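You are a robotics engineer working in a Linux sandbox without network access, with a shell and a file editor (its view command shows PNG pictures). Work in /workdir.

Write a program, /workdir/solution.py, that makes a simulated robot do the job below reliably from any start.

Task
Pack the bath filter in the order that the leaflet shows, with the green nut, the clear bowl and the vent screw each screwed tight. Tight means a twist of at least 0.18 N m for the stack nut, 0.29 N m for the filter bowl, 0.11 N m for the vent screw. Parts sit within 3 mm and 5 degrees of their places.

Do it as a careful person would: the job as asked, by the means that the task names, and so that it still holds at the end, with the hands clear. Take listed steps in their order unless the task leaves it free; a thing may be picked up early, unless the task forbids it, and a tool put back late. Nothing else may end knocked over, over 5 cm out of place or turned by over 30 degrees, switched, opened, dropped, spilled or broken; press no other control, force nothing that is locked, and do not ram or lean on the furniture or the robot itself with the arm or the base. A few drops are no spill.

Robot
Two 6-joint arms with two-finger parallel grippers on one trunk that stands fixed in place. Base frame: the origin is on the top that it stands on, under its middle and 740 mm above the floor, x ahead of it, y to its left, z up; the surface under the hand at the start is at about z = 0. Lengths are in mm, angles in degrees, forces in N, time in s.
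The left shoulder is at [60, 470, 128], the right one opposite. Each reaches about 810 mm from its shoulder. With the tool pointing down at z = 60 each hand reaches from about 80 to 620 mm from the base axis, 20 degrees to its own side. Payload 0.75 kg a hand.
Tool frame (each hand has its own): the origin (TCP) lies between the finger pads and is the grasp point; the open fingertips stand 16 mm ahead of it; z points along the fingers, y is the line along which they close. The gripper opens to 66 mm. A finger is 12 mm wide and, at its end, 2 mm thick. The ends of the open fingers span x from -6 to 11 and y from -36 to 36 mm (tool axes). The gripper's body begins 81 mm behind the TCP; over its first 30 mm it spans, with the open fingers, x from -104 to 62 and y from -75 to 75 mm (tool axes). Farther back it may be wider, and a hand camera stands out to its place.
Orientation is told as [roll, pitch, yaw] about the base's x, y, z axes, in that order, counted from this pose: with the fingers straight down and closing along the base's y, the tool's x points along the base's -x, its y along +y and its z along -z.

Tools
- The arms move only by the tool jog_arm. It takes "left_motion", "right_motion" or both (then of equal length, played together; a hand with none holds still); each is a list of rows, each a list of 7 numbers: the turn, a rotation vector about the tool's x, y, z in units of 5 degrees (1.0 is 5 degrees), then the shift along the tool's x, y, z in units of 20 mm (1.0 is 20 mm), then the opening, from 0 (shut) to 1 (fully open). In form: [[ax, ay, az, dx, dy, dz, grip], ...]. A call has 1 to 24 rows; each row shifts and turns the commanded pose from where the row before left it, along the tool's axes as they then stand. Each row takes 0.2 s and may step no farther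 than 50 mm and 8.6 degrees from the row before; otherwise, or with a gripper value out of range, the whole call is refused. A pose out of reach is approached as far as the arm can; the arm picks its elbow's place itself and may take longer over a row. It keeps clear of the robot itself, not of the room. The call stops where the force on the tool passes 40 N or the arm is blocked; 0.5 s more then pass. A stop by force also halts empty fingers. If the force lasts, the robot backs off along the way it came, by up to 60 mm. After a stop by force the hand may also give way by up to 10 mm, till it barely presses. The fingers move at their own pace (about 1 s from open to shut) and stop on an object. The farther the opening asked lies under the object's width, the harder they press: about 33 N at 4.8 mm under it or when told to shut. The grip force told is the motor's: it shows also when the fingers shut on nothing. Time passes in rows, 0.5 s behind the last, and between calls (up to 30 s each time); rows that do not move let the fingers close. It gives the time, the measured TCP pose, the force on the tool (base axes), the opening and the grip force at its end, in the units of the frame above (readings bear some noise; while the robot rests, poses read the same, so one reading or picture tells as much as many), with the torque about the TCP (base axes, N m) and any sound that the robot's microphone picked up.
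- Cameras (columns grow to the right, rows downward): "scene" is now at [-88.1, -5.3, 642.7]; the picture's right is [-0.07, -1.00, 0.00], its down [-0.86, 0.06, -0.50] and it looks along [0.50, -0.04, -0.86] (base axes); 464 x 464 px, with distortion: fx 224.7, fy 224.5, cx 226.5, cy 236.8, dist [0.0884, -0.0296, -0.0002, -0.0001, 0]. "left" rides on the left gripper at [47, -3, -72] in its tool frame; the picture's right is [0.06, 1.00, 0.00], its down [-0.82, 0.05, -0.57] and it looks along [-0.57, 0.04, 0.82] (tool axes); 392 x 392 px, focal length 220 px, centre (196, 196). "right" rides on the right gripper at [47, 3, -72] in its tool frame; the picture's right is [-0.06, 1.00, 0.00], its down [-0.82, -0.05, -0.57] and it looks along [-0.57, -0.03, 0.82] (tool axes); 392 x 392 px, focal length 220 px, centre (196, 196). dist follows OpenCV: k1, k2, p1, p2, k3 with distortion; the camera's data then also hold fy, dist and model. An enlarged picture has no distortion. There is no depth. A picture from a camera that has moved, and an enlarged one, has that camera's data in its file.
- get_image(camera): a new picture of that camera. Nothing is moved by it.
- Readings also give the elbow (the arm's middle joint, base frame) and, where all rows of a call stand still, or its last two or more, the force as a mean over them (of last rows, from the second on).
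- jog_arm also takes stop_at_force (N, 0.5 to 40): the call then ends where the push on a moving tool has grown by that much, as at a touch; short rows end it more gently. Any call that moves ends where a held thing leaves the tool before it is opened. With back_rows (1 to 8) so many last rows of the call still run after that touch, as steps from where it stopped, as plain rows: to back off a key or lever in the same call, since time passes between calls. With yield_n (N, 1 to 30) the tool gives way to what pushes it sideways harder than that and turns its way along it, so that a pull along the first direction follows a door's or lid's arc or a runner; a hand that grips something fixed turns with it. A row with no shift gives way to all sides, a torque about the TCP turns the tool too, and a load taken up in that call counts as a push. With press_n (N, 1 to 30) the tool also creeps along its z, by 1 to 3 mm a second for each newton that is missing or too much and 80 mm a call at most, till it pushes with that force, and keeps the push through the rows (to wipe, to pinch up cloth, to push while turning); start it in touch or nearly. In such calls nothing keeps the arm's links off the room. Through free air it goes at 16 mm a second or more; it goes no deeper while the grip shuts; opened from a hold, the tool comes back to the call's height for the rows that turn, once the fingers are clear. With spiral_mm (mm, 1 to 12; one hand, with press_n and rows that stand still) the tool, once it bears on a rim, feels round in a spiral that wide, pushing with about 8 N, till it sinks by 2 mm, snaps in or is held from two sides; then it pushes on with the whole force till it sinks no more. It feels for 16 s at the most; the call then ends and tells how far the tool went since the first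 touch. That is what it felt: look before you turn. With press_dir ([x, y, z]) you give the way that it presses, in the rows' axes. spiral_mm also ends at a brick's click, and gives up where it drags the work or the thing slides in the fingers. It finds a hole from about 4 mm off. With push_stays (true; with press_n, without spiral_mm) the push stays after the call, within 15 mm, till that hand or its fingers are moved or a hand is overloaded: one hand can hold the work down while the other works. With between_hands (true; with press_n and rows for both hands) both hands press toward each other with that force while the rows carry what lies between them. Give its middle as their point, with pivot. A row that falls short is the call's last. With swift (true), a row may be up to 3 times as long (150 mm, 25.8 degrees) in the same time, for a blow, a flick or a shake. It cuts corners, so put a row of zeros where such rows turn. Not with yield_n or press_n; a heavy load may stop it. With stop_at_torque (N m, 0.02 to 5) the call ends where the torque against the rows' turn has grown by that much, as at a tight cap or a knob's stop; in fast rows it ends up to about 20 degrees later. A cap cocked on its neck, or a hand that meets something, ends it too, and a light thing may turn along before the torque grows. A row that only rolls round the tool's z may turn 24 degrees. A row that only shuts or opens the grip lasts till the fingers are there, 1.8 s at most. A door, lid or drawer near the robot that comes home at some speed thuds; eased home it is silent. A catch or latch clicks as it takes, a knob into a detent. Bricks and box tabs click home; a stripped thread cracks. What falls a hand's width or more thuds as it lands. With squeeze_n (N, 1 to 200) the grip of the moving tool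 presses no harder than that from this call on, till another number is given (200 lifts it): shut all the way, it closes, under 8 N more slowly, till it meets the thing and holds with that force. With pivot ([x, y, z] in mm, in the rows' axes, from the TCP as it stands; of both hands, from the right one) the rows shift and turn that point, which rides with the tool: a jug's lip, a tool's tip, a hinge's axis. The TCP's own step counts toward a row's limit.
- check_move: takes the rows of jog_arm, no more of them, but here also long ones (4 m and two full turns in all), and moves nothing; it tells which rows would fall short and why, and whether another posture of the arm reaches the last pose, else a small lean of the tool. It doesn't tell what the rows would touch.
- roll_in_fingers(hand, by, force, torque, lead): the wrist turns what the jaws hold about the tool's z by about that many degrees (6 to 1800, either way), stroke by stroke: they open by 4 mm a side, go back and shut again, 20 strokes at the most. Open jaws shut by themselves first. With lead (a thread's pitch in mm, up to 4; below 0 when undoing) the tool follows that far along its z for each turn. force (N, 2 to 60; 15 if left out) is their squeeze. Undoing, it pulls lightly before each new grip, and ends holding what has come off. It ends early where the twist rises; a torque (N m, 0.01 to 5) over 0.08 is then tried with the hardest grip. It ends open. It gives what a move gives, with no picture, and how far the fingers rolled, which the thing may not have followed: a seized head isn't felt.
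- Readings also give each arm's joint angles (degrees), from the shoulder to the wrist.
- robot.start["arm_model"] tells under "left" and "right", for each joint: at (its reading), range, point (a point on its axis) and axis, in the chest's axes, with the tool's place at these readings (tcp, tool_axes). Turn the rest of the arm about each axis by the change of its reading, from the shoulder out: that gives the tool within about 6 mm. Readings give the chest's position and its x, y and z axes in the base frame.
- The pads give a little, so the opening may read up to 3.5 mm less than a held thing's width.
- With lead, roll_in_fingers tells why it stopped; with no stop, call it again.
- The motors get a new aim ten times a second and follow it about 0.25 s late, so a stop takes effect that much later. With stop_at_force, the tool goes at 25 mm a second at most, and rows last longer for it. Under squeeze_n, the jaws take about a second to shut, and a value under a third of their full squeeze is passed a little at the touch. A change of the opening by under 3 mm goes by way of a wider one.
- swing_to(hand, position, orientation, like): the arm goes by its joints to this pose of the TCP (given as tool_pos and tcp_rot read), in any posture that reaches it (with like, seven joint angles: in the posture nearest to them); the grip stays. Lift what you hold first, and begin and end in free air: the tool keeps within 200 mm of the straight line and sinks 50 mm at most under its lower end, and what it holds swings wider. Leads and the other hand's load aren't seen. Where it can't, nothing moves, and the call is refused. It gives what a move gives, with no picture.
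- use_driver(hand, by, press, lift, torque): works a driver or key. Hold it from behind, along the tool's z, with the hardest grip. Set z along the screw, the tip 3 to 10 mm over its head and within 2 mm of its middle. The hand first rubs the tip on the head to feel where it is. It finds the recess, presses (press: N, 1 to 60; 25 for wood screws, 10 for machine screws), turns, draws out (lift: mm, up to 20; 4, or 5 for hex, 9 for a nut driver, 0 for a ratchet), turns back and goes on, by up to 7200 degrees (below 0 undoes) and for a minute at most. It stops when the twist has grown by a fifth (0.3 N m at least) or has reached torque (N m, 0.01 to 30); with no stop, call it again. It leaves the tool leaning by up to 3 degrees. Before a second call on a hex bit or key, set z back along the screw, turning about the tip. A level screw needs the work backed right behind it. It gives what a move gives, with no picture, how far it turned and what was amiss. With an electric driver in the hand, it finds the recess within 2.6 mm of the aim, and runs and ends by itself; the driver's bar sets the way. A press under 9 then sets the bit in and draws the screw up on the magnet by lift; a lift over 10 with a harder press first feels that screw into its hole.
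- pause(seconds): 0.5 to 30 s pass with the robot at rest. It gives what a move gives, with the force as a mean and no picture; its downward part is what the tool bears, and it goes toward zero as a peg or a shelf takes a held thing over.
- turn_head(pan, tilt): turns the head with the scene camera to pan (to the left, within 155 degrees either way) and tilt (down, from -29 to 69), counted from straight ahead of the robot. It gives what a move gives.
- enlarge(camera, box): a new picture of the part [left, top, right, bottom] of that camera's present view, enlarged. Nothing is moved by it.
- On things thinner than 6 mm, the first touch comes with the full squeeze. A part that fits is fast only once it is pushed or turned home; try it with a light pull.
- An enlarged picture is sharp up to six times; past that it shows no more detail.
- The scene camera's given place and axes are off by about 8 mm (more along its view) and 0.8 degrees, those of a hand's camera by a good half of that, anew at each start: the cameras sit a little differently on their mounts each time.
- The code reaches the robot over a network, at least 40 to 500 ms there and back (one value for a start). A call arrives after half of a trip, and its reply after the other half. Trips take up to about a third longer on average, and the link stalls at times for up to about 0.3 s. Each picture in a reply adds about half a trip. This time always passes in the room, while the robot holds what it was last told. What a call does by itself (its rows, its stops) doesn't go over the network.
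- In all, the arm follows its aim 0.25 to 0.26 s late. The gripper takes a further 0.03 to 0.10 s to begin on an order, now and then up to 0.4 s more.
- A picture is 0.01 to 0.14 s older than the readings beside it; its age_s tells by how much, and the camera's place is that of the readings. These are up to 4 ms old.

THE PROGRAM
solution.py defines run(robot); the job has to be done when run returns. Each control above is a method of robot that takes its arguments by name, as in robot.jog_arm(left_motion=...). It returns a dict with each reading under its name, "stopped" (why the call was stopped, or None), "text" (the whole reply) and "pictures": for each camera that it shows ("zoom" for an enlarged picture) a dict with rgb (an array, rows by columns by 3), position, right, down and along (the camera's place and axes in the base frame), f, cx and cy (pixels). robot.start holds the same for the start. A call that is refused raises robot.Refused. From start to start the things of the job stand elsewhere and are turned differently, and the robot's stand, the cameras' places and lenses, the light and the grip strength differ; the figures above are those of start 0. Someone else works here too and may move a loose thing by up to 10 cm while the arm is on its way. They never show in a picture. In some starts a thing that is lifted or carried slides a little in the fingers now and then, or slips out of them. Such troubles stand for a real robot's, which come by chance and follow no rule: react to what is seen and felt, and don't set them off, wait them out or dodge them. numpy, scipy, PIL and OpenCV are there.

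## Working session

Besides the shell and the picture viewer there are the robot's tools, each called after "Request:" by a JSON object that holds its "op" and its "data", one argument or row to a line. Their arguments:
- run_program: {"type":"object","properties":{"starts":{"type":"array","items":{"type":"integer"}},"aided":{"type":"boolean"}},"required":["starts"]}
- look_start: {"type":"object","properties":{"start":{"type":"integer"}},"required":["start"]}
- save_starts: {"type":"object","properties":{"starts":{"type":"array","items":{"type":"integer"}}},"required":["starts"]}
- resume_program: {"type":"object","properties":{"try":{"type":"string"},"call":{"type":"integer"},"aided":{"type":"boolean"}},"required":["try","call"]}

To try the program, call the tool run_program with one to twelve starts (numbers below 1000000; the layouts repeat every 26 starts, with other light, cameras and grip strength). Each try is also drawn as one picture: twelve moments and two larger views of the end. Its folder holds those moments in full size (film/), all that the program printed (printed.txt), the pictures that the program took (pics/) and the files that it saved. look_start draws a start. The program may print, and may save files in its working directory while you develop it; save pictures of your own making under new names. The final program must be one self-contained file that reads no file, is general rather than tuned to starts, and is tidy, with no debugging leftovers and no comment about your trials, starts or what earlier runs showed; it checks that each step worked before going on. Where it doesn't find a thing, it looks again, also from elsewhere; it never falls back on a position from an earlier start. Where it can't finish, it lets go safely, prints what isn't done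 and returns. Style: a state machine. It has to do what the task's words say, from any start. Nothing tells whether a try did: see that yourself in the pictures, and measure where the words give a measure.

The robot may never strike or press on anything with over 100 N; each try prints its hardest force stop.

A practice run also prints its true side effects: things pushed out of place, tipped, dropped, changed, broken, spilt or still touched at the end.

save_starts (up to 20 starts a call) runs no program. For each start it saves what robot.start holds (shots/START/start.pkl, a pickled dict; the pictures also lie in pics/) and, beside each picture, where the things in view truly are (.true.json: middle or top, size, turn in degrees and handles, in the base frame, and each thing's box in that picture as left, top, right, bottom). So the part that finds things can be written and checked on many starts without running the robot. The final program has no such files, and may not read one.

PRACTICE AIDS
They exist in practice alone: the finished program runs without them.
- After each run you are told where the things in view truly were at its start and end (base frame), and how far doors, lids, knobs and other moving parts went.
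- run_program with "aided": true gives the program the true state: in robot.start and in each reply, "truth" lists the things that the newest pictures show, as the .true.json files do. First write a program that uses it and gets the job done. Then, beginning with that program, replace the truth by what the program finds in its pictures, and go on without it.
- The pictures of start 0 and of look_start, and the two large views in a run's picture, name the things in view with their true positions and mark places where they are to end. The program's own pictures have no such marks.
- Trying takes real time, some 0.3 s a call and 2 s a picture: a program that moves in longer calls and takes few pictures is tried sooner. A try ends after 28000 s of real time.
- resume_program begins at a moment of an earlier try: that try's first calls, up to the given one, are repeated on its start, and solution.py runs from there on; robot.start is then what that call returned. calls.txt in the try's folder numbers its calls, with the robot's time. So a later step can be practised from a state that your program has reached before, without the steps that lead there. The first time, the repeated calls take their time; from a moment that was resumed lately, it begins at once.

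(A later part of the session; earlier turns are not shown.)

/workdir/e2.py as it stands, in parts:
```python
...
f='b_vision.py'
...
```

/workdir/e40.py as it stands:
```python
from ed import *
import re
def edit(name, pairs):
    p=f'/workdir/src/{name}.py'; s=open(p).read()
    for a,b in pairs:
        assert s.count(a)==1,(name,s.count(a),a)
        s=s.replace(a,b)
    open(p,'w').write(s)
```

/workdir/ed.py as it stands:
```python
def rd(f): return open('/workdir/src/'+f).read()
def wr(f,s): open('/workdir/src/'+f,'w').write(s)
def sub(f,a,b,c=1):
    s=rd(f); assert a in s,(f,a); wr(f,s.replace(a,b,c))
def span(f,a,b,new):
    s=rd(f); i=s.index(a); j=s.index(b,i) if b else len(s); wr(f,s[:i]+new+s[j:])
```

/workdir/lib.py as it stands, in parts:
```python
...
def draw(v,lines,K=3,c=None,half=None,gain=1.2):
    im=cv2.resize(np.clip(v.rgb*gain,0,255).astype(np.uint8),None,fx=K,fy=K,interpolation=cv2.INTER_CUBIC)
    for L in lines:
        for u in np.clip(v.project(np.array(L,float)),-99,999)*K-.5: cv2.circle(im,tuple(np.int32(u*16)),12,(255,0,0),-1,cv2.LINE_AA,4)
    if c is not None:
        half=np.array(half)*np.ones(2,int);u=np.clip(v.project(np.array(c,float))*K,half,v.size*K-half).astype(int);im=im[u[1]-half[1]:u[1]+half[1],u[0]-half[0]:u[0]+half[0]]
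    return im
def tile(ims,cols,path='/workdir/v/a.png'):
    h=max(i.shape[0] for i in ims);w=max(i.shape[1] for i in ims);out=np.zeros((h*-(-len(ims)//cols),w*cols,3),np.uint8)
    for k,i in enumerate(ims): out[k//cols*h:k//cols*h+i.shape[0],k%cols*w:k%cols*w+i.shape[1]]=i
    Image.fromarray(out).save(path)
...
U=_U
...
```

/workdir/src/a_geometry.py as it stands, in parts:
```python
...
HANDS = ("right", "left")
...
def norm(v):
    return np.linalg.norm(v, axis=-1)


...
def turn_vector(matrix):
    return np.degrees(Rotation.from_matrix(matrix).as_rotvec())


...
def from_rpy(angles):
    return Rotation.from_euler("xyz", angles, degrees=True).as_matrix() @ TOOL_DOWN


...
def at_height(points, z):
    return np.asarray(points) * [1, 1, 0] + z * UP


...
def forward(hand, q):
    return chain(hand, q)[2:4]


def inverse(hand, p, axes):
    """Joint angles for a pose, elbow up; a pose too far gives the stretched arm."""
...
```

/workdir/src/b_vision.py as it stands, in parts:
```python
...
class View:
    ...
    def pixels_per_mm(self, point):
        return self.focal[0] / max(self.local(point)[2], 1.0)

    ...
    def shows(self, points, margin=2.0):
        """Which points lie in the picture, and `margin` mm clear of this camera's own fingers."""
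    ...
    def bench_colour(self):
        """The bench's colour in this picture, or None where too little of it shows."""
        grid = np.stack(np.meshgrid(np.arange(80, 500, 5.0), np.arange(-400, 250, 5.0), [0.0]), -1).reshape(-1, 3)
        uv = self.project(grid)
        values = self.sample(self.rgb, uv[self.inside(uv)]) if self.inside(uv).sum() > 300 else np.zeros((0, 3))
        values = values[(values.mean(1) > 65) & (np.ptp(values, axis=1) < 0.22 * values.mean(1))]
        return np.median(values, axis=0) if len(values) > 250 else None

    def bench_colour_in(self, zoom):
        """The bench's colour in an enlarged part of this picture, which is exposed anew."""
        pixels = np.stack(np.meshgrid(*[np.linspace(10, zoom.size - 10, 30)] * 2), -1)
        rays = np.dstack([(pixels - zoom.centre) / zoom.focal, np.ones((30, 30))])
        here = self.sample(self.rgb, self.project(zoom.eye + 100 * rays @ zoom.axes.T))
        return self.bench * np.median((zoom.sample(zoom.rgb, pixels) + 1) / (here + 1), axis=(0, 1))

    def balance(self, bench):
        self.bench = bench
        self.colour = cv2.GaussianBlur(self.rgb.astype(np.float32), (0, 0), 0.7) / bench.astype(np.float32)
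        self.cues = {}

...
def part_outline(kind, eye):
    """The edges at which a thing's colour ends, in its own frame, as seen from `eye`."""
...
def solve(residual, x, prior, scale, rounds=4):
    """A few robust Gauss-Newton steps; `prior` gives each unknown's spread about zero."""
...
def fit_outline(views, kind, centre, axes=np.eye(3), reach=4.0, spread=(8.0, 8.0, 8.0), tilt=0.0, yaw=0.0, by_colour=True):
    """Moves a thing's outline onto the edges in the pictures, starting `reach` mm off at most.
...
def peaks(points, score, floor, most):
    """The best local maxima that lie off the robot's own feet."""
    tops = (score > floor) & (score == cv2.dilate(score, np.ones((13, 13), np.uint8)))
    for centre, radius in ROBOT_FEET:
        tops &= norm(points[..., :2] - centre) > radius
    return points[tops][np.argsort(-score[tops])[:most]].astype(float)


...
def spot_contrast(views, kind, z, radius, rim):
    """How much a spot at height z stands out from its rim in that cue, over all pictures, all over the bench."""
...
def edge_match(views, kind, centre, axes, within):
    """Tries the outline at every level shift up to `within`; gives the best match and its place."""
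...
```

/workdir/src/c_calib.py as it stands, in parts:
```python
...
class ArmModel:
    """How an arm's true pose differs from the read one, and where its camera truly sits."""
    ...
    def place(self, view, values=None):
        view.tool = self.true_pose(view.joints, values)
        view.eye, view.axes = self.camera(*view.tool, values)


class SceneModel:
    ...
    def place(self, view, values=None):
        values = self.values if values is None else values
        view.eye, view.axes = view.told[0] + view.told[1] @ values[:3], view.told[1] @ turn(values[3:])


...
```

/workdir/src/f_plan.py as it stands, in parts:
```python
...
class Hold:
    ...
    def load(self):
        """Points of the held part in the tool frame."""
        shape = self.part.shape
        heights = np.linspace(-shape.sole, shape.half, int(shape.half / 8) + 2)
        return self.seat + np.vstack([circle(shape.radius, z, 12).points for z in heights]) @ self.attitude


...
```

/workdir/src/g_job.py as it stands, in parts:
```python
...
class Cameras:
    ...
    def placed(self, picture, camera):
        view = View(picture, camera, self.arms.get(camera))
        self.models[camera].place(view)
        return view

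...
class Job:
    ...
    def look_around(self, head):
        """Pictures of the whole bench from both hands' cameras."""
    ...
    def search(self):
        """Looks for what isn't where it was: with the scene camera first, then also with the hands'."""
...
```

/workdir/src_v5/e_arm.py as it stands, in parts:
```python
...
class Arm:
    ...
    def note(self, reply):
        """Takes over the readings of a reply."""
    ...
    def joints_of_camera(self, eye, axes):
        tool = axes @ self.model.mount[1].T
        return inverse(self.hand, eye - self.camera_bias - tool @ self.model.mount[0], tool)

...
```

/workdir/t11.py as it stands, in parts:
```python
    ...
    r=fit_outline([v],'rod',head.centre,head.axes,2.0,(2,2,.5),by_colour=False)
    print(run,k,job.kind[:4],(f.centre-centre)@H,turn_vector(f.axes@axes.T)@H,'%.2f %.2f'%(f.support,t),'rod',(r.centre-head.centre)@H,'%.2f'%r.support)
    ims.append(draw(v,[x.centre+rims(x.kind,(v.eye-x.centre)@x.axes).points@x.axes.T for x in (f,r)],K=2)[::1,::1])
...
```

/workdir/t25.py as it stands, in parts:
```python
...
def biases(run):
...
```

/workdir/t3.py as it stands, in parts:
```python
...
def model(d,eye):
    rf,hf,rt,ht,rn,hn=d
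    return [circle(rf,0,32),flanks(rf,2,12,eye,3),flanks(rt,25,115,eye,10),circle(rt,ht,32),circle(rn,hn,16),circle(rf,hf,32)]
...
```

```bash
cd /workdir && cat > t26.py <<'E'
from lib import *
import json,re
def pairs(run):
    last={};out={h:[] for h in HANDS}
    pics=sorted(glob.glob(f'/workdir/runs/{run}/pics/*.json'),key=lambda f:int(os.path.basename(f).split('_')[0]))
    hp=[f for f in pics if not os.path.basename(f).startswith('000') and f.split('_')[-1][:-5] in HANDS]
    k=0
    for l in open(f'/workdir/runs/{run}/replies.txt'):
        for h in HANDS:
            m=re.search(h+r'_tool_pos=(\[.*?\]) '+h+r'_tcp_rot=(\[.*?\])',l)
            if m: last[h]=(np.array(eval(m.group(1))),from_rpy(eval(m.group(2))))
        m=re.match(r"(\d+) get_image \{'camera': '(left|right)'",l)
        if m:
            h=m.group(2); j=json.load(open(hp[k])); assert h in hp[k]; k+=1
            mount=ArmModel(h).mount
            p,axes=last[h]
            ax=np.array([j[a] for a in ('right','down','along')]).T
            tool=ax@mount[1].T
            out[h].append((np.array(j['position'])-p-axes@mount[0],axes,turn_vector(axes.T@tool)))
    return out
def fit(P,base=1,tool=1):
    A=np.vstack([np.hstack([base*np.eye(3),tool*a]) for b,a,t in P]);y=np.concatenate([b for b,a,t in P])
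    r=least_squares(lambda x:np.r_[A@x-y,0.02*x],np.zeros(6),loss='cauchy',f_scale=0.2)
    return r.x,np.median(np.abs(A@r.x-y))
if __name__=='__main__':
  for run in sorted(glob.glob('/workdir/runs/04[45]_start*')):
    run=os.path.basename(run)
    for h,P in pairs(run).items():
        x,m=fit(P);xt,mt=fit(P,base=0);xb,mb=fit(P,tool=0)
        print(run[9:],h[0],len(P),'both',x,'%.2f'%m,'tool only %.2f'%mt,'base only %.2f'%mb,np.median([t for b,a,t in P],0))
E
python3 t26.py
```

```text
104 r 61 both [ 0.13 -0.62 -1.08  0.05 -0.04 -0.56] 0.19 tool only 0.26 base only 0.20 [-0.04 -0.03 -0.05]
104 l 45 both [ 0.07 -0.04  0.2   0.15  0.   -0.32] 0.15 tool only 0.17 base only 0.16 [-0.05  0.05 -0.05]
105 r 84 both [ 0.51  0.8  -0.77  0.06 -0.02 -0.13] 0.12 tool only 0.25 base only 0.13 [-0.02 -0.02  0.03]
105 l 55 both [-0.11 -0.19  0.75  0.08  0.04  0.04] 0.13 tool only 0.20 base only 0.13 [-0.01  0.02  0.02]
106 r 65 both [-0.58  0.69 -0.88  0.06 -0.02 -0.31] 0.17 tool only 0.22 base only 0.16 [ 0.01  0.01 -0.05]
106 l 48 both [ 0.09 -0.19  0.41  0.12  0.03 -0.23] 0.16 tool only 0.18 base only 0.17 [-0.04 -0.01 -0.03]
107 r 58 both [-0.88  0.16 -1.11  0.05 -0.06 -0.52] 0.17 tool only 0.21 base only 0.16 [-0.07  0.02  0.05]
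107 l 43 both [ 0.11 -0.09  0.27  0.06  0.02 -0.38] 0.17 tool only 0.19 base only 0.16 [ 0.06  0.06 -0.03]
108 r 53 both [ 0.23  0.79 -0.89  0.01 -0.01 -0.23] 0.15 tool only 0.25 base only 0.15 [0.08 0.02 0.02]
108 l 46 both [ 0.05 -0.18  0.46  0.11 -0.03 -0.18] 0.13 tool only 0.18 base only 0.14 [-0.01 -0.05  0.06]
109 r 73 both [-0.11 -0.89 -0.76  0.06 -0.14 -0.05] 0.14 tool only 0.19 base only 0.15 [-0.02 -0.04 -0.02]
109 l 40 both [ 0.06  0.05  0.38 -0.01  0.02 -0.43] 0.18 tool only 0.19 base only 0.16 [-0.04  0.05  0.01]
110 r 53 both [-0.6   0.01 -0.45  0.15  0.03 -0.04] 0.16 tool only 0.24 base only 0.18 [-0.03  0.   -0.07]
110 l 44 both [ 0.12 -0.01  0.59  0.13  0.01 -0.  ] 0.16 tool only 0.20 base only 0.16 [-0.02  0.03 -0.06]
111 r 64 both [ 0.9  -0.29 -0.79  0.11 -0.02 -0.1 ] 0.14 tool only 0.22 base only 0.14 [ 0.03  0.04 -0.03]
111 l 35 both [ 0.01 -0.02  0.43  0.02 -0.09 -0.32] 0.13 tool only 0.14 base only 0.15 [-0.   -0.02 -0.04]
112 r 74 both [-0.12  0.7  -1.24  0.01  0.05 -0.79] 0.20 tool only 0.22 base only 0.19 [ 0.    0.01 -0.  ]
112 l 75 both [-0.02 -0.23  0.36  0.05  0.08 -0.19] 0.11 tool only 0.15 base only 0.13 [-0.02 -0.01  0.03]
113 r 66 both [ 0.82  0.25 -0.65  0.08 -0.01 -0.08] 0.13 tool only 0.21 base only 0.14 [ 0.04 -0.12  0.02]
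113 l 37 both [-0.06 -0.13  0.45  0.06 -0.04 -0.29] 0.18 tool only 0.19 base only 0.16 [-0.09  0.05  0.06]
114 r 65 both [ 0.64 -0.42 -0.77  0.07  0.13 -0.35] 0.15 tool only 0.20 base only 0.16 [-0.08  0.02  0.03]
114 l 40 both [-0.01 -0.11  0.09  0.18  0.05 -0.35] 0.16 tool only 0.19 base only 0.19 [ 0.04  0.1  -0.  ]
115 r 60 both [ 0.7   0.57 -0.74  0.11  0.01 -0.15] 0.15 tool only 0.23 base only 0.16 [-0.08  0.06 -0.08]
115 l 40 both [-0.05 -0.26  0.18  0.17 -0.04 -0.46] 0.18 tool only 0.20 base only 0.22 [ 0.03  0.06 -0.14]
116 r 58 both [-0.42 -0.64 -0.76  0.12 -0.06 -0.07] 0.17 tool only 0.24 base only 0.17 [ 0.03 -0.01 -0.  ]
116 l 41 both [ 0.08  0.05  0.27 -0.09 -0.05 -0.42] 0.15 tool only 0.17 base only 0.16 [-0.01 -0.03  0.03]
117 r 57 both [ 0.38 -0.52 -0.7   0.03 -0.04 -0.16] 0.16 tool only 0.20 base only 0.16 [-0.06  0.03  0.03]
117 l 48 both [-0.13  0.15  0.72  0.09  0.04  0.13] 0.15 tool only 0.17 base only 0.15 [ 0.04  0.04 -0.02]
118 r 63 both [ 0.65 -0.61 -1.16 -0.07 -0.15 -0.35] 0.16 tool only 0.24 base only 0.16 [-0.02  0.09  0.09]
118 l 39 both [-0.06 -0.01  0.22 -0.01  0.03 -0.6 ] 0.17 tool only 0.17 base only 0.18 [0.11 0.03 0.04]
119 r 60 both [-0.92 -0.45 -1.    0.08 -0.04 -0.18] 0.17 tool only 0.27 base only 0.18 [-0.04 -0.08 -0.04]
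119 l 42 both [0.04 0.07 0.74 0.09 0.08 0.05] 0.16 tool only 0.18 base only 0.17 [-0.07  0.06 -0.01]
120 r 75 both [-0.64  0.48 -0.75  0.02 -0.03 -0.13] 0.15 tool only 0.23 base only 0.15 [0.05 0.07 0.02]
120 l 29 both [ 0.11 -0.22  0.23  0.11  0.03 -0.31] 0.19 tool only 0.19 base only 0.17 [ 0.03 -0.05  0.01]
121 r 65 both [ 0.79 -0.39 -0.7   0.03 -0.   -0.03] 0.16 tool only 0.23 base only 0.16 [-0.07 -0.02 -0.05]
121 l 55 both [-0.14  0.08  0.42 -0.03  0.02 -0.29] 0.13 tool only 0.14 base only 0.12 [-0.01  0.05 -0.07]
122 r 106 both [-1.13  0.45 -4.11 -0.89 -0.74 -2.6 ] 0.28 tool only 0.50 base only 0.43 [ 0.01 -0.02 -0.02]
122 l 86 both [ 0.15 -0.13  0.39 -2.31  0.15  3.16] 0.16 tool only 0.17 base only 0.25 [0.01 0.01 0.02]
123 r 71 both [ 0.26 -1.01 -0.77  0.06 -0.01 -0.1 ] 0.10 tool only 0.19 base only 0.11 [-0.08 -0.02  0.03]
123 l 28 both [-0.08 -0.02  0.76  0.04  0.03 -0.07] 0.14 tool only 0.17 base only 0.14 [0.   0.09 0.01]
124 r 72 both [ 0.65 -0.21 -0.75  0.09 -0.11 -0.21] 0.18 tool only 0.22 base only 0.18 [-0.01  0.02 -0.01]
124 l 32 both [-0.1  -0.2  -0.08  0.01  0.08 -0.56] 0.19 tool only 0.20 base only 0.21 [ 0.    0.06 -0.03]
125 r 71 both [-0.89 -0.16 -1.1   0.06 -0.07 -0.41] 0.16 tool only 0.29 base only 0.18 [-0.04  0.06  0.01]
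125 l 28 both [ 0.25 -0.22  0.45  0.26 -0.05 -0.26] 0.17 tool only 0.20 base only 0.18 [ 0.06  0.05 -0.05]
131 r 75 both [-0.55  0.37 -0.58 -0.04 -0.   -0.11] 0.15 tool only 0.18 base only 0.15 [-0.03  0.02  0.07]
131 l 34 both [-0.   -0.19  0.19  0.11  0.02 -0.24] 0.18 tool only 0.20 base only 0.16 [0.06 0.07 0.04]
138 r 106 both [ 0.59 -0.31 -1.37  0.04 -0.01 -0.89] 0.17 tool only 0.23 base only 0.19 [0.02 0.07 0.04]
138 l 85 both [-0.1   0.01  0.35  0.02  0.07 -0.26] 0.13 tool only 0.15 base only 0.15 [ 0.06 -0.01  0.03]
```

```bash
cd /workdir && cat > t27.py <<'E'
from t25 import *
import collections
cnt=collections.Counter();tot=collections.Counter()
for run in ['045_start116','045_start123','045_start138','045_start117','045_start119','044_start110']:
    L={int(l.split()[0]):l for l in open(f'/workdir/runs/{run}/replies.txt')}
    states=[(int(l.split()[0]),l.split()[3]) for l in open(f'/workdir/runs/{run}/log.txt') if ' == ' in l]
    for h,b in biases(run).items():
        d=b[:,1:4]-np.median(b[:,1:4],0)
        for r,x in zip(b,d):
            n=int(r[0]);st=[s for k,s in states if k<n][-1]
            prev=max(k for k in L if k<n and h+'_tool_pos' in L[k])
            tot[st]+=1
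            if norm(x)>1.0:
                cnt[st]+=1
                print(run,h,n,st,x,r[4:7],'prev',n-prev,L[prev][:45])
print(cnt,tot)
E
python3 t27.py
```

```text
045_start116 right 84 inspect [-0.79 -0.06 -1.2 ] [ 0.01  0.03 -0.01] prev 16 68 jog_arm {'right_motion': 17} right_tool_po
045_start116 right 243 approach [-0.15 -0.69 -0.95] [ 0.11 -0.07  0.08] prev 1 242 jog_arm {'right_motion': 19} right_tool_p
045_start116 right 551 inspect [-1.02 -0.5  -2.27] [-0.2   0.25 -0.2 ] prev 113 438 jog_arm {'right_motion': 17} right_tool_p
045_start116 right 565 align [-0.35 -0.89  0.54] [ 0.03 -0.08  0.05] prev 2 563 jog_arm {'right_motion': 17} right_tool_p
045_start116 left 69 align [-0.31  0.4  -1.18] [-0.08  0.17  0.02] prev 2 67 jog_arm {'left_motion': 13} left_tool_pos=
045_start116 left 280 align [ 0.98 -0.74  0.25] [-0.06 -0.17 -0.03] prev 2 278 jog_arm {'left_motion': 20} left_tool_pos
045_start116 left 407 approach [ 0.15  0.41 -1.2 ] [-0.03  0.11  0.06] prev 1 406 jog_arm {'left_motion': 24} left_tool_pos
045_start116 left 549 inspect [-0.06  0.08  1.4 ] [-0.03 -0.16  0.  ] prev 1 548 jog_arm {'left_motion': 4} left_tool_pos=
045_start116 left 641 inspect [-1.1   1.13 -0.16] [ 0.21 -0.21 -0.07] prev 77 564 jog_arm {'left_motion': 16} left_tool_pos
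045_start116 left 747 inspect [-1.07  1.17  0.48] [ 0.05 -0.41  0.19] prev 90 657 jog_arm {'left_motion': 17} left_tool_pos
045_start123 right 132 align [ 0.13 -0.16 -1.44] [-0.03  0.11  0.12] prev 2 130 jog_arm {'right_motion': 12} right_tool_p
045_start123 right 159 align [-0.06 -0.08 -1.26] [-0.12  0.04 -0.01] prev 2 157 jog_arm {'right_motion': 12} right_tool_p
045_start123 right 189 align [-0.45 -0.61 -0.72] [-0.12 -0.08  0.09] prev 2 187 jog_arm {'right_motion': 11} right_tool_p
045_start123 right 217 align [-0.19  0.03 -1.14] [-0.05  0.1  -0.01] prev 2 215 jog_arm {'right_motion': 20} right_tool_p
045_start123 right 288 align [-0.16 -0.34 -1.19] [-0.12  0.09 -0.01] prev 2 286 jog_arm {'right_motion': 14} right_tool_p
045_start123 right 342 align [ 0.05  0.16 -1.07] [-0.08  0.15  0.05] prev 2 340 jog_arm {'right_motion': 21} right_tool_p
045_start123 right 386 align [-0.22  0.05 -1.31] [-0.06  0.14  0.01] prev 2 384 jog_arm {'right_motion': 21} right_tool_p
045_start123 right 411 align [-0.22 -0.26 -1.55] [-0.07  0.05  0.04] prev 2 409 jog_arm {'right_motion': 21} right_tool_p
045_start123 right 437 align [-0.34 -0.04 -1.44] [-0.1   0.2   0.04] prev 2 435 jog_arm {'right_motion': 19} right_tool_p
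045_start123 right 466 align [-0.31 -0.15 -1.01] [-0.04  0.04  0.03] prev 2 464 jog_arm {'right_motion': 14} right_tool_p
045_start123 right 678 align [-0.12  0.07 -1.08] [-0.09  0.05  0.04] prev 2 676 jog_arm {'right_motion': 11} right_tool_p
045_start123 left 113 inspect [-0.63 -0.17 -3.84] [0.07 0.49 0.08] prev 44 69 jog_arm {'left_motion': 17} left_tool_pos=
045_start123 left 572 inspect [-0.41  0.29 -5.81] [-0.05  0.72  0.17] prev 107 465 jog_arm {'left_motion': 17} left_tool_pos
045_start123 left 664 inspect [-0.43 -0.15 -4.28] [0.15 0.71 0.01] prev 78 586 jog_arm {'left_motion': 17} left_tool_pos
045_start123 left 766 inspect [-0.57 -0.99 -3.92] [0.12 0.48 0.03] prev 89 677 jog_arm {'left_motion': 17} left_tool_pos
045_start138 right 84 align [-0.25 -0.85 -2.23] [-0.04  0.29 -0.02] prev 17 67 jog_arm {'right_motion': 16} right_tool_po
045_start138 right 93 align [-0.55 -0.75 -3.03] [-0.02  0.37 -0.06] prev 26 67 jog_arm {'right_motion': 16} right_tool_po
045_start138 right 102 align [-0.35 -0.55 -3.33] [ 0.2   0.18 -0.14] prev 35 67 jog_arm {'right_motion': 16} right_tool_po
045_start138 right 113 align [-0.55 -0.65 -3.63] [ 0.18  0.21 -0.14] prev 46 67 jog_arm {'right_motion': 16} right_tool_po
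045_start138 right 123 align [-0.55 -0.65 -3.83] [ 0.18  0.21 -0.14] prev 56 67 jog_arm {'right_motion': 16} right_tool_po
045_start138 right 131 align [-0.55 -0.95 -3.83] [ 0.16  0.22 -0.14] prev 64 67 jog_arm {'right_motion': 16} right_tool_po
045_start138 right 140 align [-0.55 -0.85 -3.83] [ 0.16  0.22 -0.14] prev 73 67 jog_arm {'right_motion': 16} right_tool_po
045_start138 right 151 align [-0.55 -0.85 -3.93] [ 0.15  0.22 -0.14] prev 84 67 jog_arm {'right_motion': 16} right_tool_po
045_start138 right 159 align [-0.55 -0.85 -3.93] [ 0.15  0.22 -0.14] prev 92 67 jog_arm {'right_motion': 16} right_tool_po
045_start138 right 167 align [-0.55 -0.85 -3.93] [ 0.15  0.21 -0.14] prev 100 67 jog_arm {'right_motion': 16} right_tool_po
045_start138 right 175 align [-0.55 -0.85 -3.93] [ 0.14  0.21 -0.15] prev 108 67 jog_arm {'right_motion': 16} right_tool_po
045_start138 right 189 align [-0.55 -0.85 -3.93] [ 0.14  0.22 -0.15] prev 122 67 jog_arm {'right_motion': 16} right_tool_po
045_start138 right 202 align [-0.55 -0.85 -3.93] [ 0.14  0.22 -0.15] prev 135 67 jog_arm {'right_motion': 16} right_tool_po
045_start138 right 211 align [-0.55 -0.85 -3.93] [ 0.14  0.22 -0.15] prev 144 67 jog_arm {'right_motion': 16} right_tool_po
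045_start138 right 253 inspect [-0.6  -1.23 -2.77] [ 0.    0.41 -0.09] prev 21 232 jog_arm {'right_motion': 16} right_tool_p
045_start138 right 304 align [ 0.07 -0.2  -1.48] [0.   0.22 0.07] prev 2 302 jog_arm {'right_motion': 11} right_tool_p
045_start138 right 444 align [-0.17 -0.04 -1.01] [0.09 0.24 0.06] prev 2 442 jog_arm {'right_motion': 17} right_tool_p
045_start138 right 530 align [ 0.3   0.25 -1.29] [0.   0.18 0.02] prev 2 528 jog_arm {'right_motion': 15} right_tool_p
045_start138 right 559 align [ 0.15  0.04 -1.45] [0.06 0.19 0.05] prev 2 557 jog_arm {'right_motion': 13} right_tool_p
045_start138 right 611 align [ 0.06  0.08 -1.62] [-0.01  0.18  0.07] prev 2 609 jog_arm {'right_motion': 17} right_tool_p
045_start138 right 757 inspect [-0.53  0.17 -2.99] [-0.2   0.52  0.06] prev 107 650 jog_arm {'right_motion': 16} right_tool_p
045_start138 left 68 align [-0.12 -0.31 -1.36] [0.07 0.12 0.03] prev 2 66 jog_arm {'left_motion': 13} left_tool_pos=
045_start138 left 165 align [ 0.13 -0.43  1.06] [ 0.05 -0.13  0.01] prev 1 164 jog_arm {'left_motion': 3} left_tool_pos=
045_start138 left 233 align [-0.04  0.22 -1.45] [0.12 0.16 0.03] prev 2 231 jog_arm {'left_motion': 13} left_tool_pos
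045_start138 left 373 align [-0.51  0.02 -1.19] [ 0.11  0.07 -0.01] prev 12 361 jog_arm {'left_motion': 16} left_tool_pos
045_start138 left 569 align [-0.5   0.46 -1.1 ] [ 0.17  0.13 -0.07] prev 11 558 jog_arm {'left_motion': 16} left_tool_pos
045_start138 left 577 align [-0.6   0.56 -1.6 ] [ 0.18  0.18 -0.04] prev 19 558 jog_arm {'left_motion': 16} left_tool_pos
045_start138 left 586 align [-0.6   0.16 -1.9 ] [ 0.18  0.22 -0.01] prev 28 558 jog_arm {'left_motion': 16} left_tool_pos
045_start138 left 624 align [-0.5   0.11 -1.3 ] [ 0.14  0.11 -0.02] prev 14 610 jog_arm {'left_motion': 16} left_tool_pos
045_start138 left 943 search [ 0.56 -0.79  0.43] [0.01 0.06 0.02] prev 1 942 jog_arm {'left_motion': 9} left_tool_pos=
045_start117 right 84 inspect [-0.8  -0.37 -0.67] [-0.13 -0.08  0.05] prev 15 69 jog_arm {'right_motion': 16} right_tool_po
045_start117 right 421 align [-0.4  -0.41 -0.83] [ 0.01 -0.04  0.06] prev 11 410 jog_arm {'right_motion': 16} right_tool_p
045_start117 left 70 align [ 0.13  1.37 -3.31] [-0.11  0.22  0.13] prev 2 68 jog_arm {'left_motion': 13} left_tool_pos=
045_start117 left 207 approach [ 0.33  0.16 -1.24] [ 0.08  0.06 -0.04] prev 1 206 jog_arm {'left_motion': 17} left_tool_pos
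045_start117 left 530 align [-0.33 -0.51 -1.09] [-0.14 -0.17  0.13] prev 3 527 jog_arm {'left_motion': 17} left_tool_pos
045_start117 left 640 inspect [-1.43 -0.21 -4.99] [-0.05  0.33  0.26] prev 113 527 jog_arm {'left_motion': 17} left_tool_pos
045_start117 left 741 inspect [-1.63 -0.01 -4.14] [0.05 0.55 0.07] prev 88 653 jog_arm {'left_motion': 17} left_tool_pos
045_start117 left 860 inspect [-1.3   0.37 -4.39] [0.12 0.53 0.  ] prev 92 768 jog_arm {'left_motion': 17} left_tool_pos
045_start119 right 84 inspect [-0.68 -0.53 -0.75] [-0.12 -0.11  0.01] prev 14 70 jog_arm {'right_motion': 17} right_tool_po
045_start119 right 205 align [ 0.2   0.13 -1.45] [-0.1   0.23  0.03] prev 2 203 jog_arm {'right_motion': 11} right_tool_p
045_start119 right 278 inspect [0.24 0.24 1.06] [-0.06 -0.11 -0.01] prev 1 277 jog_arm {'right_motion': 4} right_tool_po
045_start119 right 385 align [ 0.01 -0.2  -1.08] [-0.05  0.    0.  ] prev 2 383 jog_arm {'right_motion': 17} right_tool_p
045_start119 right 411 align [-0.1   0.11 -1.28] [-0.04  0.08 -0.09] prev 2 409 jog_arm {'right_motion': 1} right_tool_po
045_start119 left 43 survey [ 0.95 -0.15  0.45] [-0.02  0.04 -0.19] prev 1 42 jog_arm {'left_motion': 9} left_tool_pos=[
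045_start119 left 71 align [-0.23  0.14 -1.46] [-0.16  0.14 -0.05] prev 2 69 jog_arm {'left_motion': 13} left_tool_pos=
045_start119 left 550 inspect [-1.11 -0.19 -3.47] [-0.12  0.56  0.09] prev 108 442 jog_arm {'left_motion': 17} left_tool_pos
045_start119 left 647 inspect [-1.69  0.17 -3.71] [0.   0.58 0.06] prev 84 563 jog_arm {'left_motion': 17} left_tool_pos
045_start119 left 654 approach [ 0.13 -0.2  -1.45] [-0.17  0.09 -0.02] prev 1 653 jog_arm {'left_motion': 5} left_tool_pos=
045_start119 left 769 inspect [-1.61 -0.19 -4.27] [0.11 0.57 0.02] prev 93 676 jog_arm {'left_motion': 17} left_tool_pos
044_start110 right 77 inspect [-0.77 -0.17 -2.31] [-0.12 -0.15  0.11] prev 17 60 jog_arm {'right_motion': 17} right_tool_po
044_start110 right 201 align [ 0.2   0.92 -0.42] [ 0.01 -0.08  0.01] prev 2 199 jog_arm {'right_motion': 10} right_tool_p
044_start110 right 441 align [ 0.19 -0.5  -1.69] [ 0.13  0.2  -0.  ] prev 2 439 jog_arm {'right_motion': 20} right_tool_p
044_start110 right 584 inspect [-1.05 -0.13 -4.01] [-0.14  0.46 -0.24] prev 106 478 jog_arm {'right_motion': 16} right_tool_p
044_start110 right 664 inspect [-0.39 -0.37  1.17] [ 0.06 -0.12  0.  ] prev 1 663 jog_arm {'right_motion': 4} right_tool_po
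044_start110 left 61 align [-1.29 -0.   -1.92] [ 0.29 -0.12 -0.21] prev 2 59 jog_arm {'left_motion': 13} left_tool_pos=
044_start110 left 98 align [-0.4  -0.77 -0.58] [ 0.03  0.04 -0.  ] prev 3 95 jog_arm {'left_motion': 17} left_tool_pos=
044_start110 left 165 align [-0.25 -0.05 -1.17] [ 0.    0.25 -0.09] prev 2 163 jog_arm {'left_motion': 2} left_tool_pos=
044_start110 left 453 align [-0.66  0.13 -0.84] [0.   0.16 0.04] prev 13 440 jog_arm {'left_motion': 17} left_tool_pos
044_start110 left 666 inspect [-1.21 -0.17 -3.98] [0.05 0.55 0.11] prev 69 597 jog_arm {'left_motion': 17} left_tool_pos
044_start110 left 770 inspect [-1.27 -0.02 -3.66] [-0.05  0.36  0.07] prev 91 679 jog_arm {'left_motion': 17} left_tool_pos
Counter({'align': 54, 'inspect': 25, 'approach': 4, 'search': 1, 'survey': 1}) Counter({'align': 222, 'inspect': 110, 'approach': 97, 'survey': 96, 'grasp': 94, 'search': 64, 'gauge': 10})
```

```bash
cd /workdir && cat > t28.py <<'E'
from t26 import *
def fit2(P,sb=1.0,st=2.0):
    A=np.vstack([np.hstack([np.eye(3),a]) for b,a,t in P]);y=np.concatenate([b for b,a,t in P])
    x=solve(lambda x:A@x-y,np.zeros(6),np.r_[[sb]*3,[st]*3],0.3,8)
    return x
for run in ['045_start122','045_start116','045_start123','045_start138','044_start104','044_start112']:
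  for h,P in pairs(run).items():
    x=fit2(P[:8])
    R=np.array([b-x[:3]-a@x[3:] for b,a,t in P])
    job=U(open(f'/workdir/runs/{run}/s0000_survey.pkl','rb')).load()[0]
    R0=np.array([b-job.arms[h].camera_bias for b,a,t in P])
    print(run,h,x,'later median',np.median(R[8:],0),'old',np.median(R0[8:],0),'survey rms %.2f'%R[:8].std())
    if run=='045_start122' and h=='right': print(R[:30])
E
python3 t28.py
```

```text
045_start122 right [-0.64 -0.3  -0.65 -0.42 -0.06  0.52] later median [-0.24 -0.37 -0.4 ] old [-0.15  0.14 -0.08] survey rms 0.27
[[ 0.11  0.05 -0.34]
 [-0.06 -0.1   0.17]
 [-0.15  0.14  0.04]
 [ 0.    0.06  0.05]
 [-0.31 -0.75 -0.77]
 [ 0.33  0.09 -0.44]
 [ 0.03 -0.24 -0.  ]
 [-0.01  0.01  0.16]
 [-0.02  0.03 -0.15]
 [ 0.39  0.39  0.31]
 [ 0.06  0.32 -0.37]
 [-0.41  0.2  -0.14]
 [-0.81 -0.4  -0.84]
 [-1.31 -0.7  -0.94]
 [-0.35  0.04 -0.23]
 [ 0.12 -0.07 -0.42]
 [ 0.49 -0.33 -1.41]
 [ 0.09  0.15 -0.13]
 [-0.14 -0.66 -0.17]
 [ 0.33  0.2  -0.93]
 [ 0.53  0.6   0.43]
 [-0.   -0.44 -0.03]
 [ 0.3  -0.01 -0.13]
 [-0.05  0.   -0.22]
 [ 0.08 -0.37  0.25]
 [-0.04  0.16  1.53]
 [ 0.1  -0.29  0.13]
 [-0.05 -0.25  0.19]
 [-0.13 -0.04 -0.09]
 [ 0.1  -0.3  -0.39]]
045_start122 left [ 0.1  -0.08  0.19 -2.26  0.3   3.04] later median [-0.04 -0.23  0.12] old [-0.85 -3.38  1.8 ] survey rms 0.24
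045_start116 right [-0.44 -0.56 -0.44  0.13  0.04  0.2 ] later median [ 0.05 -0.22 -0.07] old [-0.03 -0.1   0.06] survey rms 0.17
045_start116 left [ 0.07 -0.03  0.26 -0.15 -0.07 -0.43] later median [ 0.03  0.14 -0.05] old [ 0.08 -0.19 -0.28] survey rms 0.20
045_start123 right [ 0.26 -1.02 -0.74  0.04  0.02 -0.1 ] later median [ 0.02 -0.03 -0.08] old [-0.12  0.06  0.13] survey rms 0.14
045_start123 left [-0.1  -0.01  0.64  0.01  0.05 -0.32] later median [ 0.09 -0.19 -0.2 ] old [-0.4  -0.34  0.14] survey rms 0.18
045_start138 right [ 0.59 -0.48 -0.57  0.    0.07 -0.02] later median [-0.13 -0.1  -0.06] old [-0.19  0.04 -0.02] survey rms 0.13
045_start138 left [-0.08 -0.02  0.23  0.08  0.08 -0.37] later median [-0.01 -0.06  0.03] old [-0.21 -0.02 -0.07] survey rms 0.17
044_start104 right [ 0.04 -0.7  -0.2  -0.01 -0.06  0.13] later median [-0.06 -0.21 -0.32] old [ 0.38 -0.01 -0.15] survey rms 0.28
044_start104 left [ 0.08 -0.07  0.12  0.14 -0.01 -0.46] later median [ 0.05 -0.01 -0.2 ] old [-0.28  0.22 -0.24] survey rms 0.21
044_start112 right [-0.12  0.63 -0.59 -0.07 -0.05 -0.09] later median [-0.3  -0.13 -0.17] old [-0.08  0.01 -0.16] survey rms 0.11
044_start112 left [-0.05 -0.17  0.43  0.    0.12 -0.12] later median [-0.05 -0.03 -0.05] old [-0.09  0.01 -0.24] survey rms 0.13
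```

```bash
cd /workdir && cat > e45.py <<'E'
from e40 import edit
edit('e_arm',[("""        self.note(robot.start)
        p, axes = forward(hand, self.q)
        self.camera_bias = robot.start["pictures"][hand]["position"] - p - axes @ self.model.mount[0]
""","""        self.camera_bias = np.zeros(6)
        self.note(robot.start)
"""),
("""    def joints_of_camera(self, eye, axes):
        tool = axes @ self.model.mount[1].T
        return inverse(self.hand, eye - self.camera_bias - tool @ self.model.mount[0], tool)
""","""    def joints_of_camera(self, eye, axes):
        \"\"\"The joint angles that go with a picture; the arm may have crept since they were last read.\"\"\"
        tool = axes @ self.model.mount[1].T
        return inverse(self.hand, eye - self.camera_bias[:3] - tool @ (self.model.mount[0] + self.camera_bias[3:]), tool)

    def tie_camera(self, views):
        \"\"\"Fits the shifts, in the base frame and in the tool's, between the readings and the camera's told place.\"\"\"
        def misfit(bias):
            return np.concatenate([view.told[0] - p - bias[:3] - axes @ (self.model.mount[0] + bias[3:])
                                   for view, (p, axes) in zip(views, poses)])

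        poses = [forward(self.hand, view.last_read) for view in views]
        self.camera_bias = solve(misfit, np.zeros(6), np.repeat([1.0, 2.0], 3), 0.3, 8)
        for view in views:
            view.joints = self.joints_of_camera(*view.told)
""")])
edit('b_vision',[("""        self.joints = None if arm is None else arm.joints_of_camera(*self.told)
        self.opening = None if arm is None else arm.opening
""","""        self.joints = arm and arm.joints_of_camera(*self.told)
        self.last_read, self.opening = (arm.q, arm.opening) if arm else (None, None)
""")])
edit('g_job',[("""        views += self.look_around(middle)
        parts, misfit""","""        views += self.look_around(middle)
        for hand, arm in self.arms.items():
            arm.tie_camera([view for view in views if view.camera == hand])
        parts, misfit""")])
E
cp -r src src_v6; python3 e45.py
cat >> lib.py <<'E'
def survey_views(run):
    """job after the survey, the whole scene picture, and the views of the (first) survey"""
    import json
    job=U(open(sorted(glob.glob(f'/workdir/runs/{run}/s*_gauge.pkl'))[0],'rb')).load()[0]
    for a in job.arms.values():
        if len(a.camera_bias)==3: a.camera_bias=np.r_[a.camera_bias,0,0,0]
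        a.opening=66.0
    fs=sorted(glob.glob(f'/workdir/runs/{run}/pics/*.json'),key=lambda f:int(os.path.basename(f).split('_')[0]))
    fs=[f for f in fs if not os.path.basename(f).startswith('000')][:23]
    views=[];last={}
    for f in fs:
        P={**json.load(open(f)),'rgb':np.array(Image.open(f.replace('.json','.png')).convert('RGB'))}
        cam=f.split('_')[-1][:-5];zoom=cam=='zoom';cam='scene' if zoom else cam
        v=job.cameras.placed(P,cam)
        if zoom: v.balance(last[cam].bench_colour_in(v))
        else:
            col=v.bench_colour();v.balance(col if col is not None else last[cam].bench if cam in last else np.full(3,140.));last[cam]=v
        views.append(v)
    return job,views[0],views[1:]
E
cat runs/045_start138/printed.txt | head -20; grep -n "misfit" runs/045_start138/log.txt | cut -c1-600; python3 -c "
import json
for t in json.load(open('/workdir/shots/138/pics/000_scene.true.json')): print(t)
" | cut -c1-220 | head -30
```

```text
Not done: filter bowl, vent screw
ended at step 13 peak MB 251 cpu 55
2:  48   92.0 misfit 0.61 head [364.89   1.94   0.  ] 0.64 ((seal, [474. 152.]), (grid, [274.  76.]), (grid, [479.  22.]), (grid, [159.  77.]), (grid, [358. 128.]), (grid, [ 351. -179.]), (felt, [ 384. -103.]), (felt, [ 154. -125.]), (felt, [ 458. -209.]), (carb, [ 481. -108.]), (carb, [ 191. -276.]), (pres, [ 492. -330.]), (stac, [359. 210.]), (vent, [ 312. -105.]))
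time_s
things
```

```bash
cd /workdir && cat > t29.py <<'E'
from lib import *
run=sys.argv[1]
job,whole,views=survey_views(run)
true=np.array([float(sys.argv[2]),float(sys.argv[3]),65])
points, foot = spot_contrast(views, "dark", 9.0, 27, (33, 42))
nipple = spot_contrast(views, "dark", 127.0, 9, (12, 22))[1]
sc=np.maximum(foot, 0) * (np.maximum(nipple, 0) + 0.04)
spots = peaks(points, sc, 0.01, 16)
i,j=np.unravel_index(norm(points[...,:2]-true[:2]).argmin(),sc.shape)
print('at true: foot',foot[i-2:i+3,j-2:j+3].max(),'nipple',nipple[i-2:i+3,j-2:j+3].max())
for s in spots:
    s=at_height(s,65);i,j=np.unravel_index(norm(points[...,:2]-s[:2]).argmin(),sc.shape)
    showing = sorted((v for v in views if v.shows(s[None], -1)[0]), key=lambda v: -v.pixels_per_mm(s))[:6]
    m=edge_match(showing,'filter bowl',s,np.eye(3),10)
    fit = fit_outline(showing, 'filter bowl', m[1], m[2], spread=(4.0, 4.0, 2.0))
    print(s,'%.2f %.2f'%(foot[i,j],nipple[i,j]),'match %.2f'%m[0],m[1],fit and (fit.centre,round(fit.support,2)))
s=true
showing = sorted((v for v in views if v.shows(s[None], -1)[0]), key=lambda v: -v.pixels_per_mm(s))
print(len(showing),edge_match(showing[:6],'filter bowl',s,np.eye(3),10)[:2],edge_match(showing,'filter bowl',s,np.eye(3),10)[:2])
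ims=[]
for v in showing[:12]:
    o=part_outline('filter bowl',v.eye-s)
    ims.append(cv2.resize(draw(v,[s+o.points],3,s,min(int(100*3*v.pixels_per_mm(s)),580)),(330,330),interpolation=cv2.INTER_AREA))
tile(ims,4)
E
python3 t29.py 045_start138 291 -35
```

```text
at true: foot 0.029412389 nipple 0.51718944
[ 200. -275.   65.] 0.94 0.11 match 0.16 [ 198. -283.   65.] (array([ 198.06, -281.71,   65.04]), np.float64(0.18))
[ 32.5 -35.   65. ] 0.30 0.42 match 0.06 [ 40.5 -29.   65. ] (array([ 40.01, -31.8 ,  65.25]), np.float64(0.14))
[ 315. -105.   65.] 0.31 0.30 match 0.05 [325. -95.  65.] (array([325.86, -91.68,  65.45]), np.float64(0.14))
[ 482.5 -115.    65. ] 0.89 0.07 match 0.17 [ 490.5 -109.    65. ] (array([ 488.47, -109.16,   67.93]), np.float64(0.2))
[485.  -97.5  65. ] 0.76 0.09 match 0.16 [ 489.  -107.5   65. ] (array([ 488.76, -108.59,   67.17]), np.float64(0.18))
[370.  202.5  65. ] 0.38 0.14 match 0.12 [374.  204.5  65. ] (array([374.52, 202.9 ,  64.19]), np.float64(0.14))
[472.5 137.5  65. ] 0.52 0.09 match 0.13 [476.5 145.5  65. ] (array([476.99, 146.63,  63.29]), np.float64(0.23))
[285. 310.  65.] 0.19 0.27 match 0.09 [291. 318.  65.] (array([291.2 , 319.4 ,  65.41]), np.float64(0.17))
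[267.5  85.   65. ] 0.37 0.10 match 0.09 [277.5  75.   65. ] (array([280.67,  74.2 ,  68.57]), np.float64(0.19))
[ 337.5 -182.5   65. ] 0.37 0.09 match 0.08 [ 347.5 -184.5   65. ] (array([ 349.29, -185.84,   67.75]), np.float64(0.11))
[350.  127.5  65. ] 0.44 0.06 match 0.09 [360.  123.5  65. ] (array([358.42, 123.17,  73.25]), np.float64(0.14))
[377.5  55.   65. ] 0.19 0.15 match 0.06 [371.5  45.   65. ] (array([371.52,  41.9 ,  63.87]), np.float64(0.1))
[610.  167.5  65. ] 0.08 0.37 match 0.05 [600.  165.5  65. ] (array([594.61, 165.78,  67.79]), np.float64(0.13))
[457.5  20.   65. ] 0.24 0.10 match 0.04 [451.5  22.   65. ] (array([449.86,  22.77,  65.63]), np.float64(0.06))
[597.5 -82.5  65. ] 0.05 0.52 match 0.09 [607.5 -80.5  65. ] (array([612.77, -78.47,  62.9 ]), np.float64(0.14))
[170.   77.5  65. ] 0.39 0.04 match 0.10 [164.   73.5  65. ] (array([164.26,  75.96,  73.4 ]), np.float64(0.15))
19 (np.float64(0.3085941048555596), array([291., -33.,  65.])) (np.float64(0.31916074399594907), array([291., -33.,  65.]))
```

View /workdir/v/a.png

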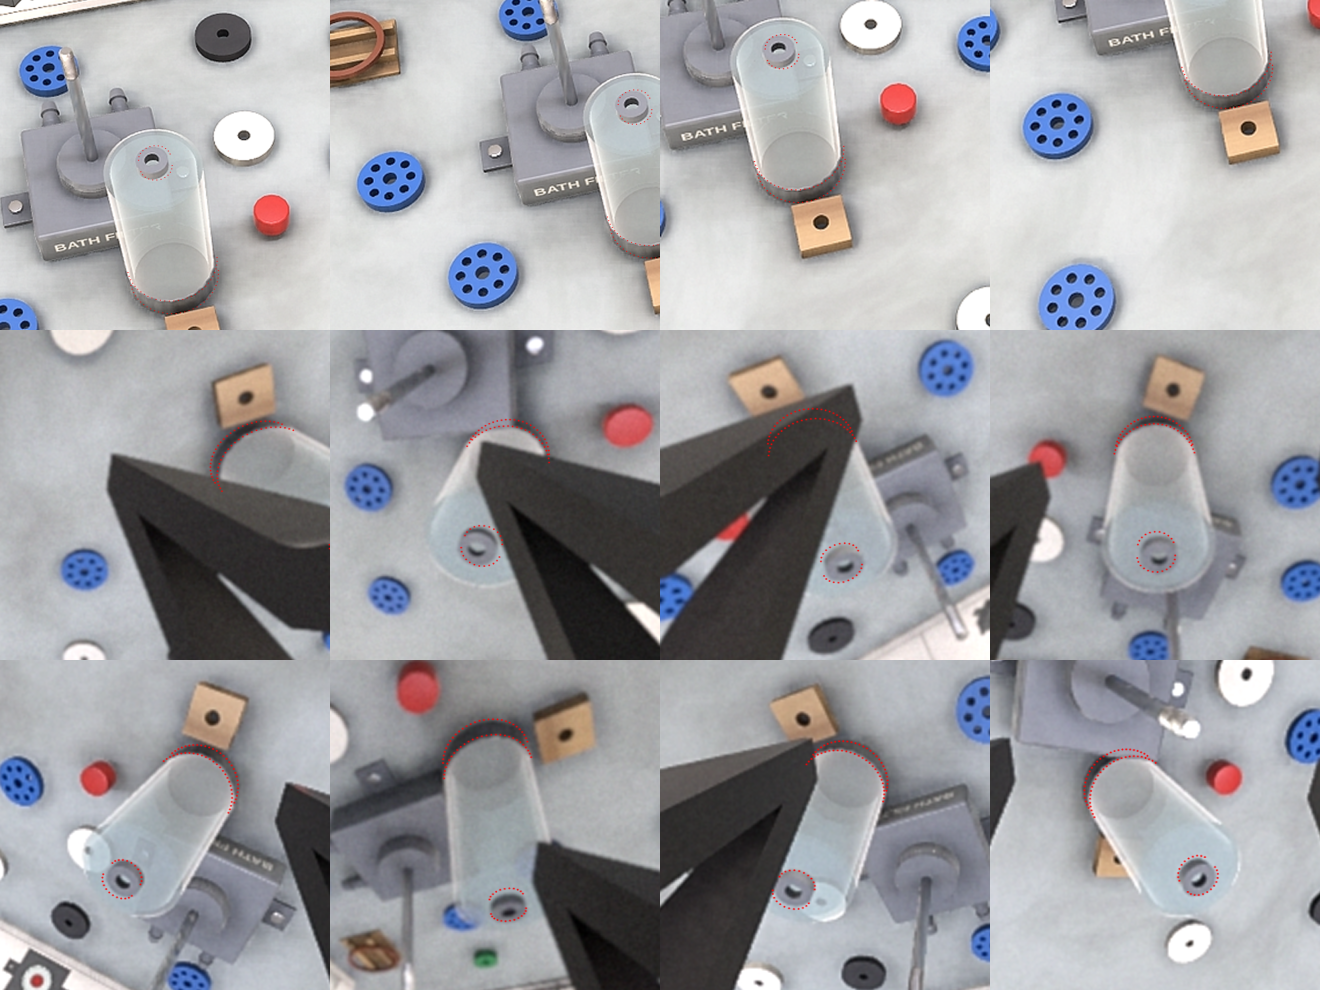

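```bash
cd /workdir && nproc && cat > t30.py <<'E'
from lib import *
from multiprocessing import Pool
def one(run):
    try: job,whole,views=survey_views(run)
    except Exception as e: return run+' '+repr(e)
    b=[p.centre for p in job.world.parts if p.kind=='filter bowl']
    true=b[0] if b else np.array([291,-34,65.])
    points, foot = spot_contrast(views, "dark", 9.0, 27, (33, 42))
    nipple = spot_contrast(views, "dark", 127.0, 9, (12, 22))[1]
    out=[]
    for sc,fl in ((np.maximum(foot, 0) * (np.maximum(nipple, 0) + 0.04),0.01),(nipple,0.05),(nipple+0.5*foot,0.05),((np.maximum(foot, 0)+0.15) * (np.maximum(nipple, 0) + 0.04),0.01)):
        spots=peaks(points,sc,fl,100);d=norm(spots[:,:2]-true[:2])
        out.append('%2d(%.0f)'%(d.argmin(),d.min()))
    i,j=np.unravel_index(norm(points[...,:2]-true[:2]).argmin(),foot.shape)
    showing = sorted((v for v in views if v.shows(true[None], -1)[0]), key=lambda v: -v.pixels_per_mm(true))
    m=edge_match(showing[:6],'filter bowl',true,np.eye(3),10);fit=fit_outline(showing[:6], 'filter bowl', m[1], m[2], spread=(4.0, 4.0, 2.0))
    return '%s %s %s foot %.2f nipple %.2f match %.2f sup %.2f n %d'%(run,true[:2].round(),' '.join(out),foot[i,j],nipple[i,j],m[0],fit.support,len(showing))
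if __name__=='__main__':
    runs=[os.path.basename(r) for r in sorted(glob.glob('/workdir/runs/04[345]_start*'))]
    for l in Pool(4).map(one,runs): print(l)
E
time python3 t30.py
```

```text
2
043_start17 IndexError('list index out of range')
044_start104 IndexError('list index out of range')
044_start105 IndexError('list index out of range')
044_start106 IndexError('list index out of range')
044_start107 IndexError('list index out of range')
044_start108 IndexError('list index out of range')
044_start109 IndexError('list index out of range')
044_start110 IndexError('list index out of range')
044_start111 IndexError('list index out of range')
044_start112 IndexError('list index out of range')
044_start113 IndexError('list index out of range')
044_start114 IndexError('list index out of range')
044_start115 IndexError('list index out of range')
045_start116 [ 397. -174.]  1(6)  4(2)  2(4)  1(6) foot 0.34 nipple 0.48 match 0.38 sup 0.77 n 14
045_start117 [ 438. -315.]  0(4)  6(0)  2(3)  1(4) foot 0.25 nipple 0.59 match 0.38 sup 0.78 n 9
045_start118 [  74. -262.]  1(4)  5(3)  2(3)  1(4) foot 0.30 nipple 0.46 match 0.34 sup 0.68 n 7
045_start119 [ 425. -262.]  0(3)  5(3)  1(3)  0(3) foot 0.28 nipple 0.50 match 0.39 sup 0.82 n 12
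045_start120 [ 404. -288.]  1(7) 17(3) 10(3)  2(3) foot 0.19 nipple 0.43 match 0.31 sup 0.74 n 15
045_start121 [478.  16.]  1(10) 13(3)  9(8)  1(10) foot -0.10 nipple 0.46 match 0.43 sup 0.83 n 11
045_start122 [294. -36.]  8(4) 17(2) 12(2)  7(2) foot 0.04 nipple 0.45 match 0.29 sup 0.68 n 17
045_start123 [ 468. -218.]  2(6) 12(1)  7(3)  0(6) foot 0.17 nipple 0.47 match 0.34 sup 0.74 n 12
045_start124 [ 482. -306.]  0(5)  9(2)  4(2)  0(5) foot 0.31 nipple 0.51 match 0.37 sup 0.81 n 12
045_start125 [ 475. -212.]  1(5) 16(1) 13(3)  1(5) foot 0.14 nipple 0.54 match 0.39 sup 0.75 n 12
045_start131 [ 312. -416.]  1(6)  7(1)  3(3)  1(4) foot 0.18 nipple 0.55 match 0.36 sup 0.69 n 10
045_start138 [291. -34.] 34(9)  5(1) 10(1) 15(1) foot -0.14 nipple 0.52 match 0.32 sup 0.65 n 19
real	0m12.449s
user	0m19.196s
sys	0m1.197s
```

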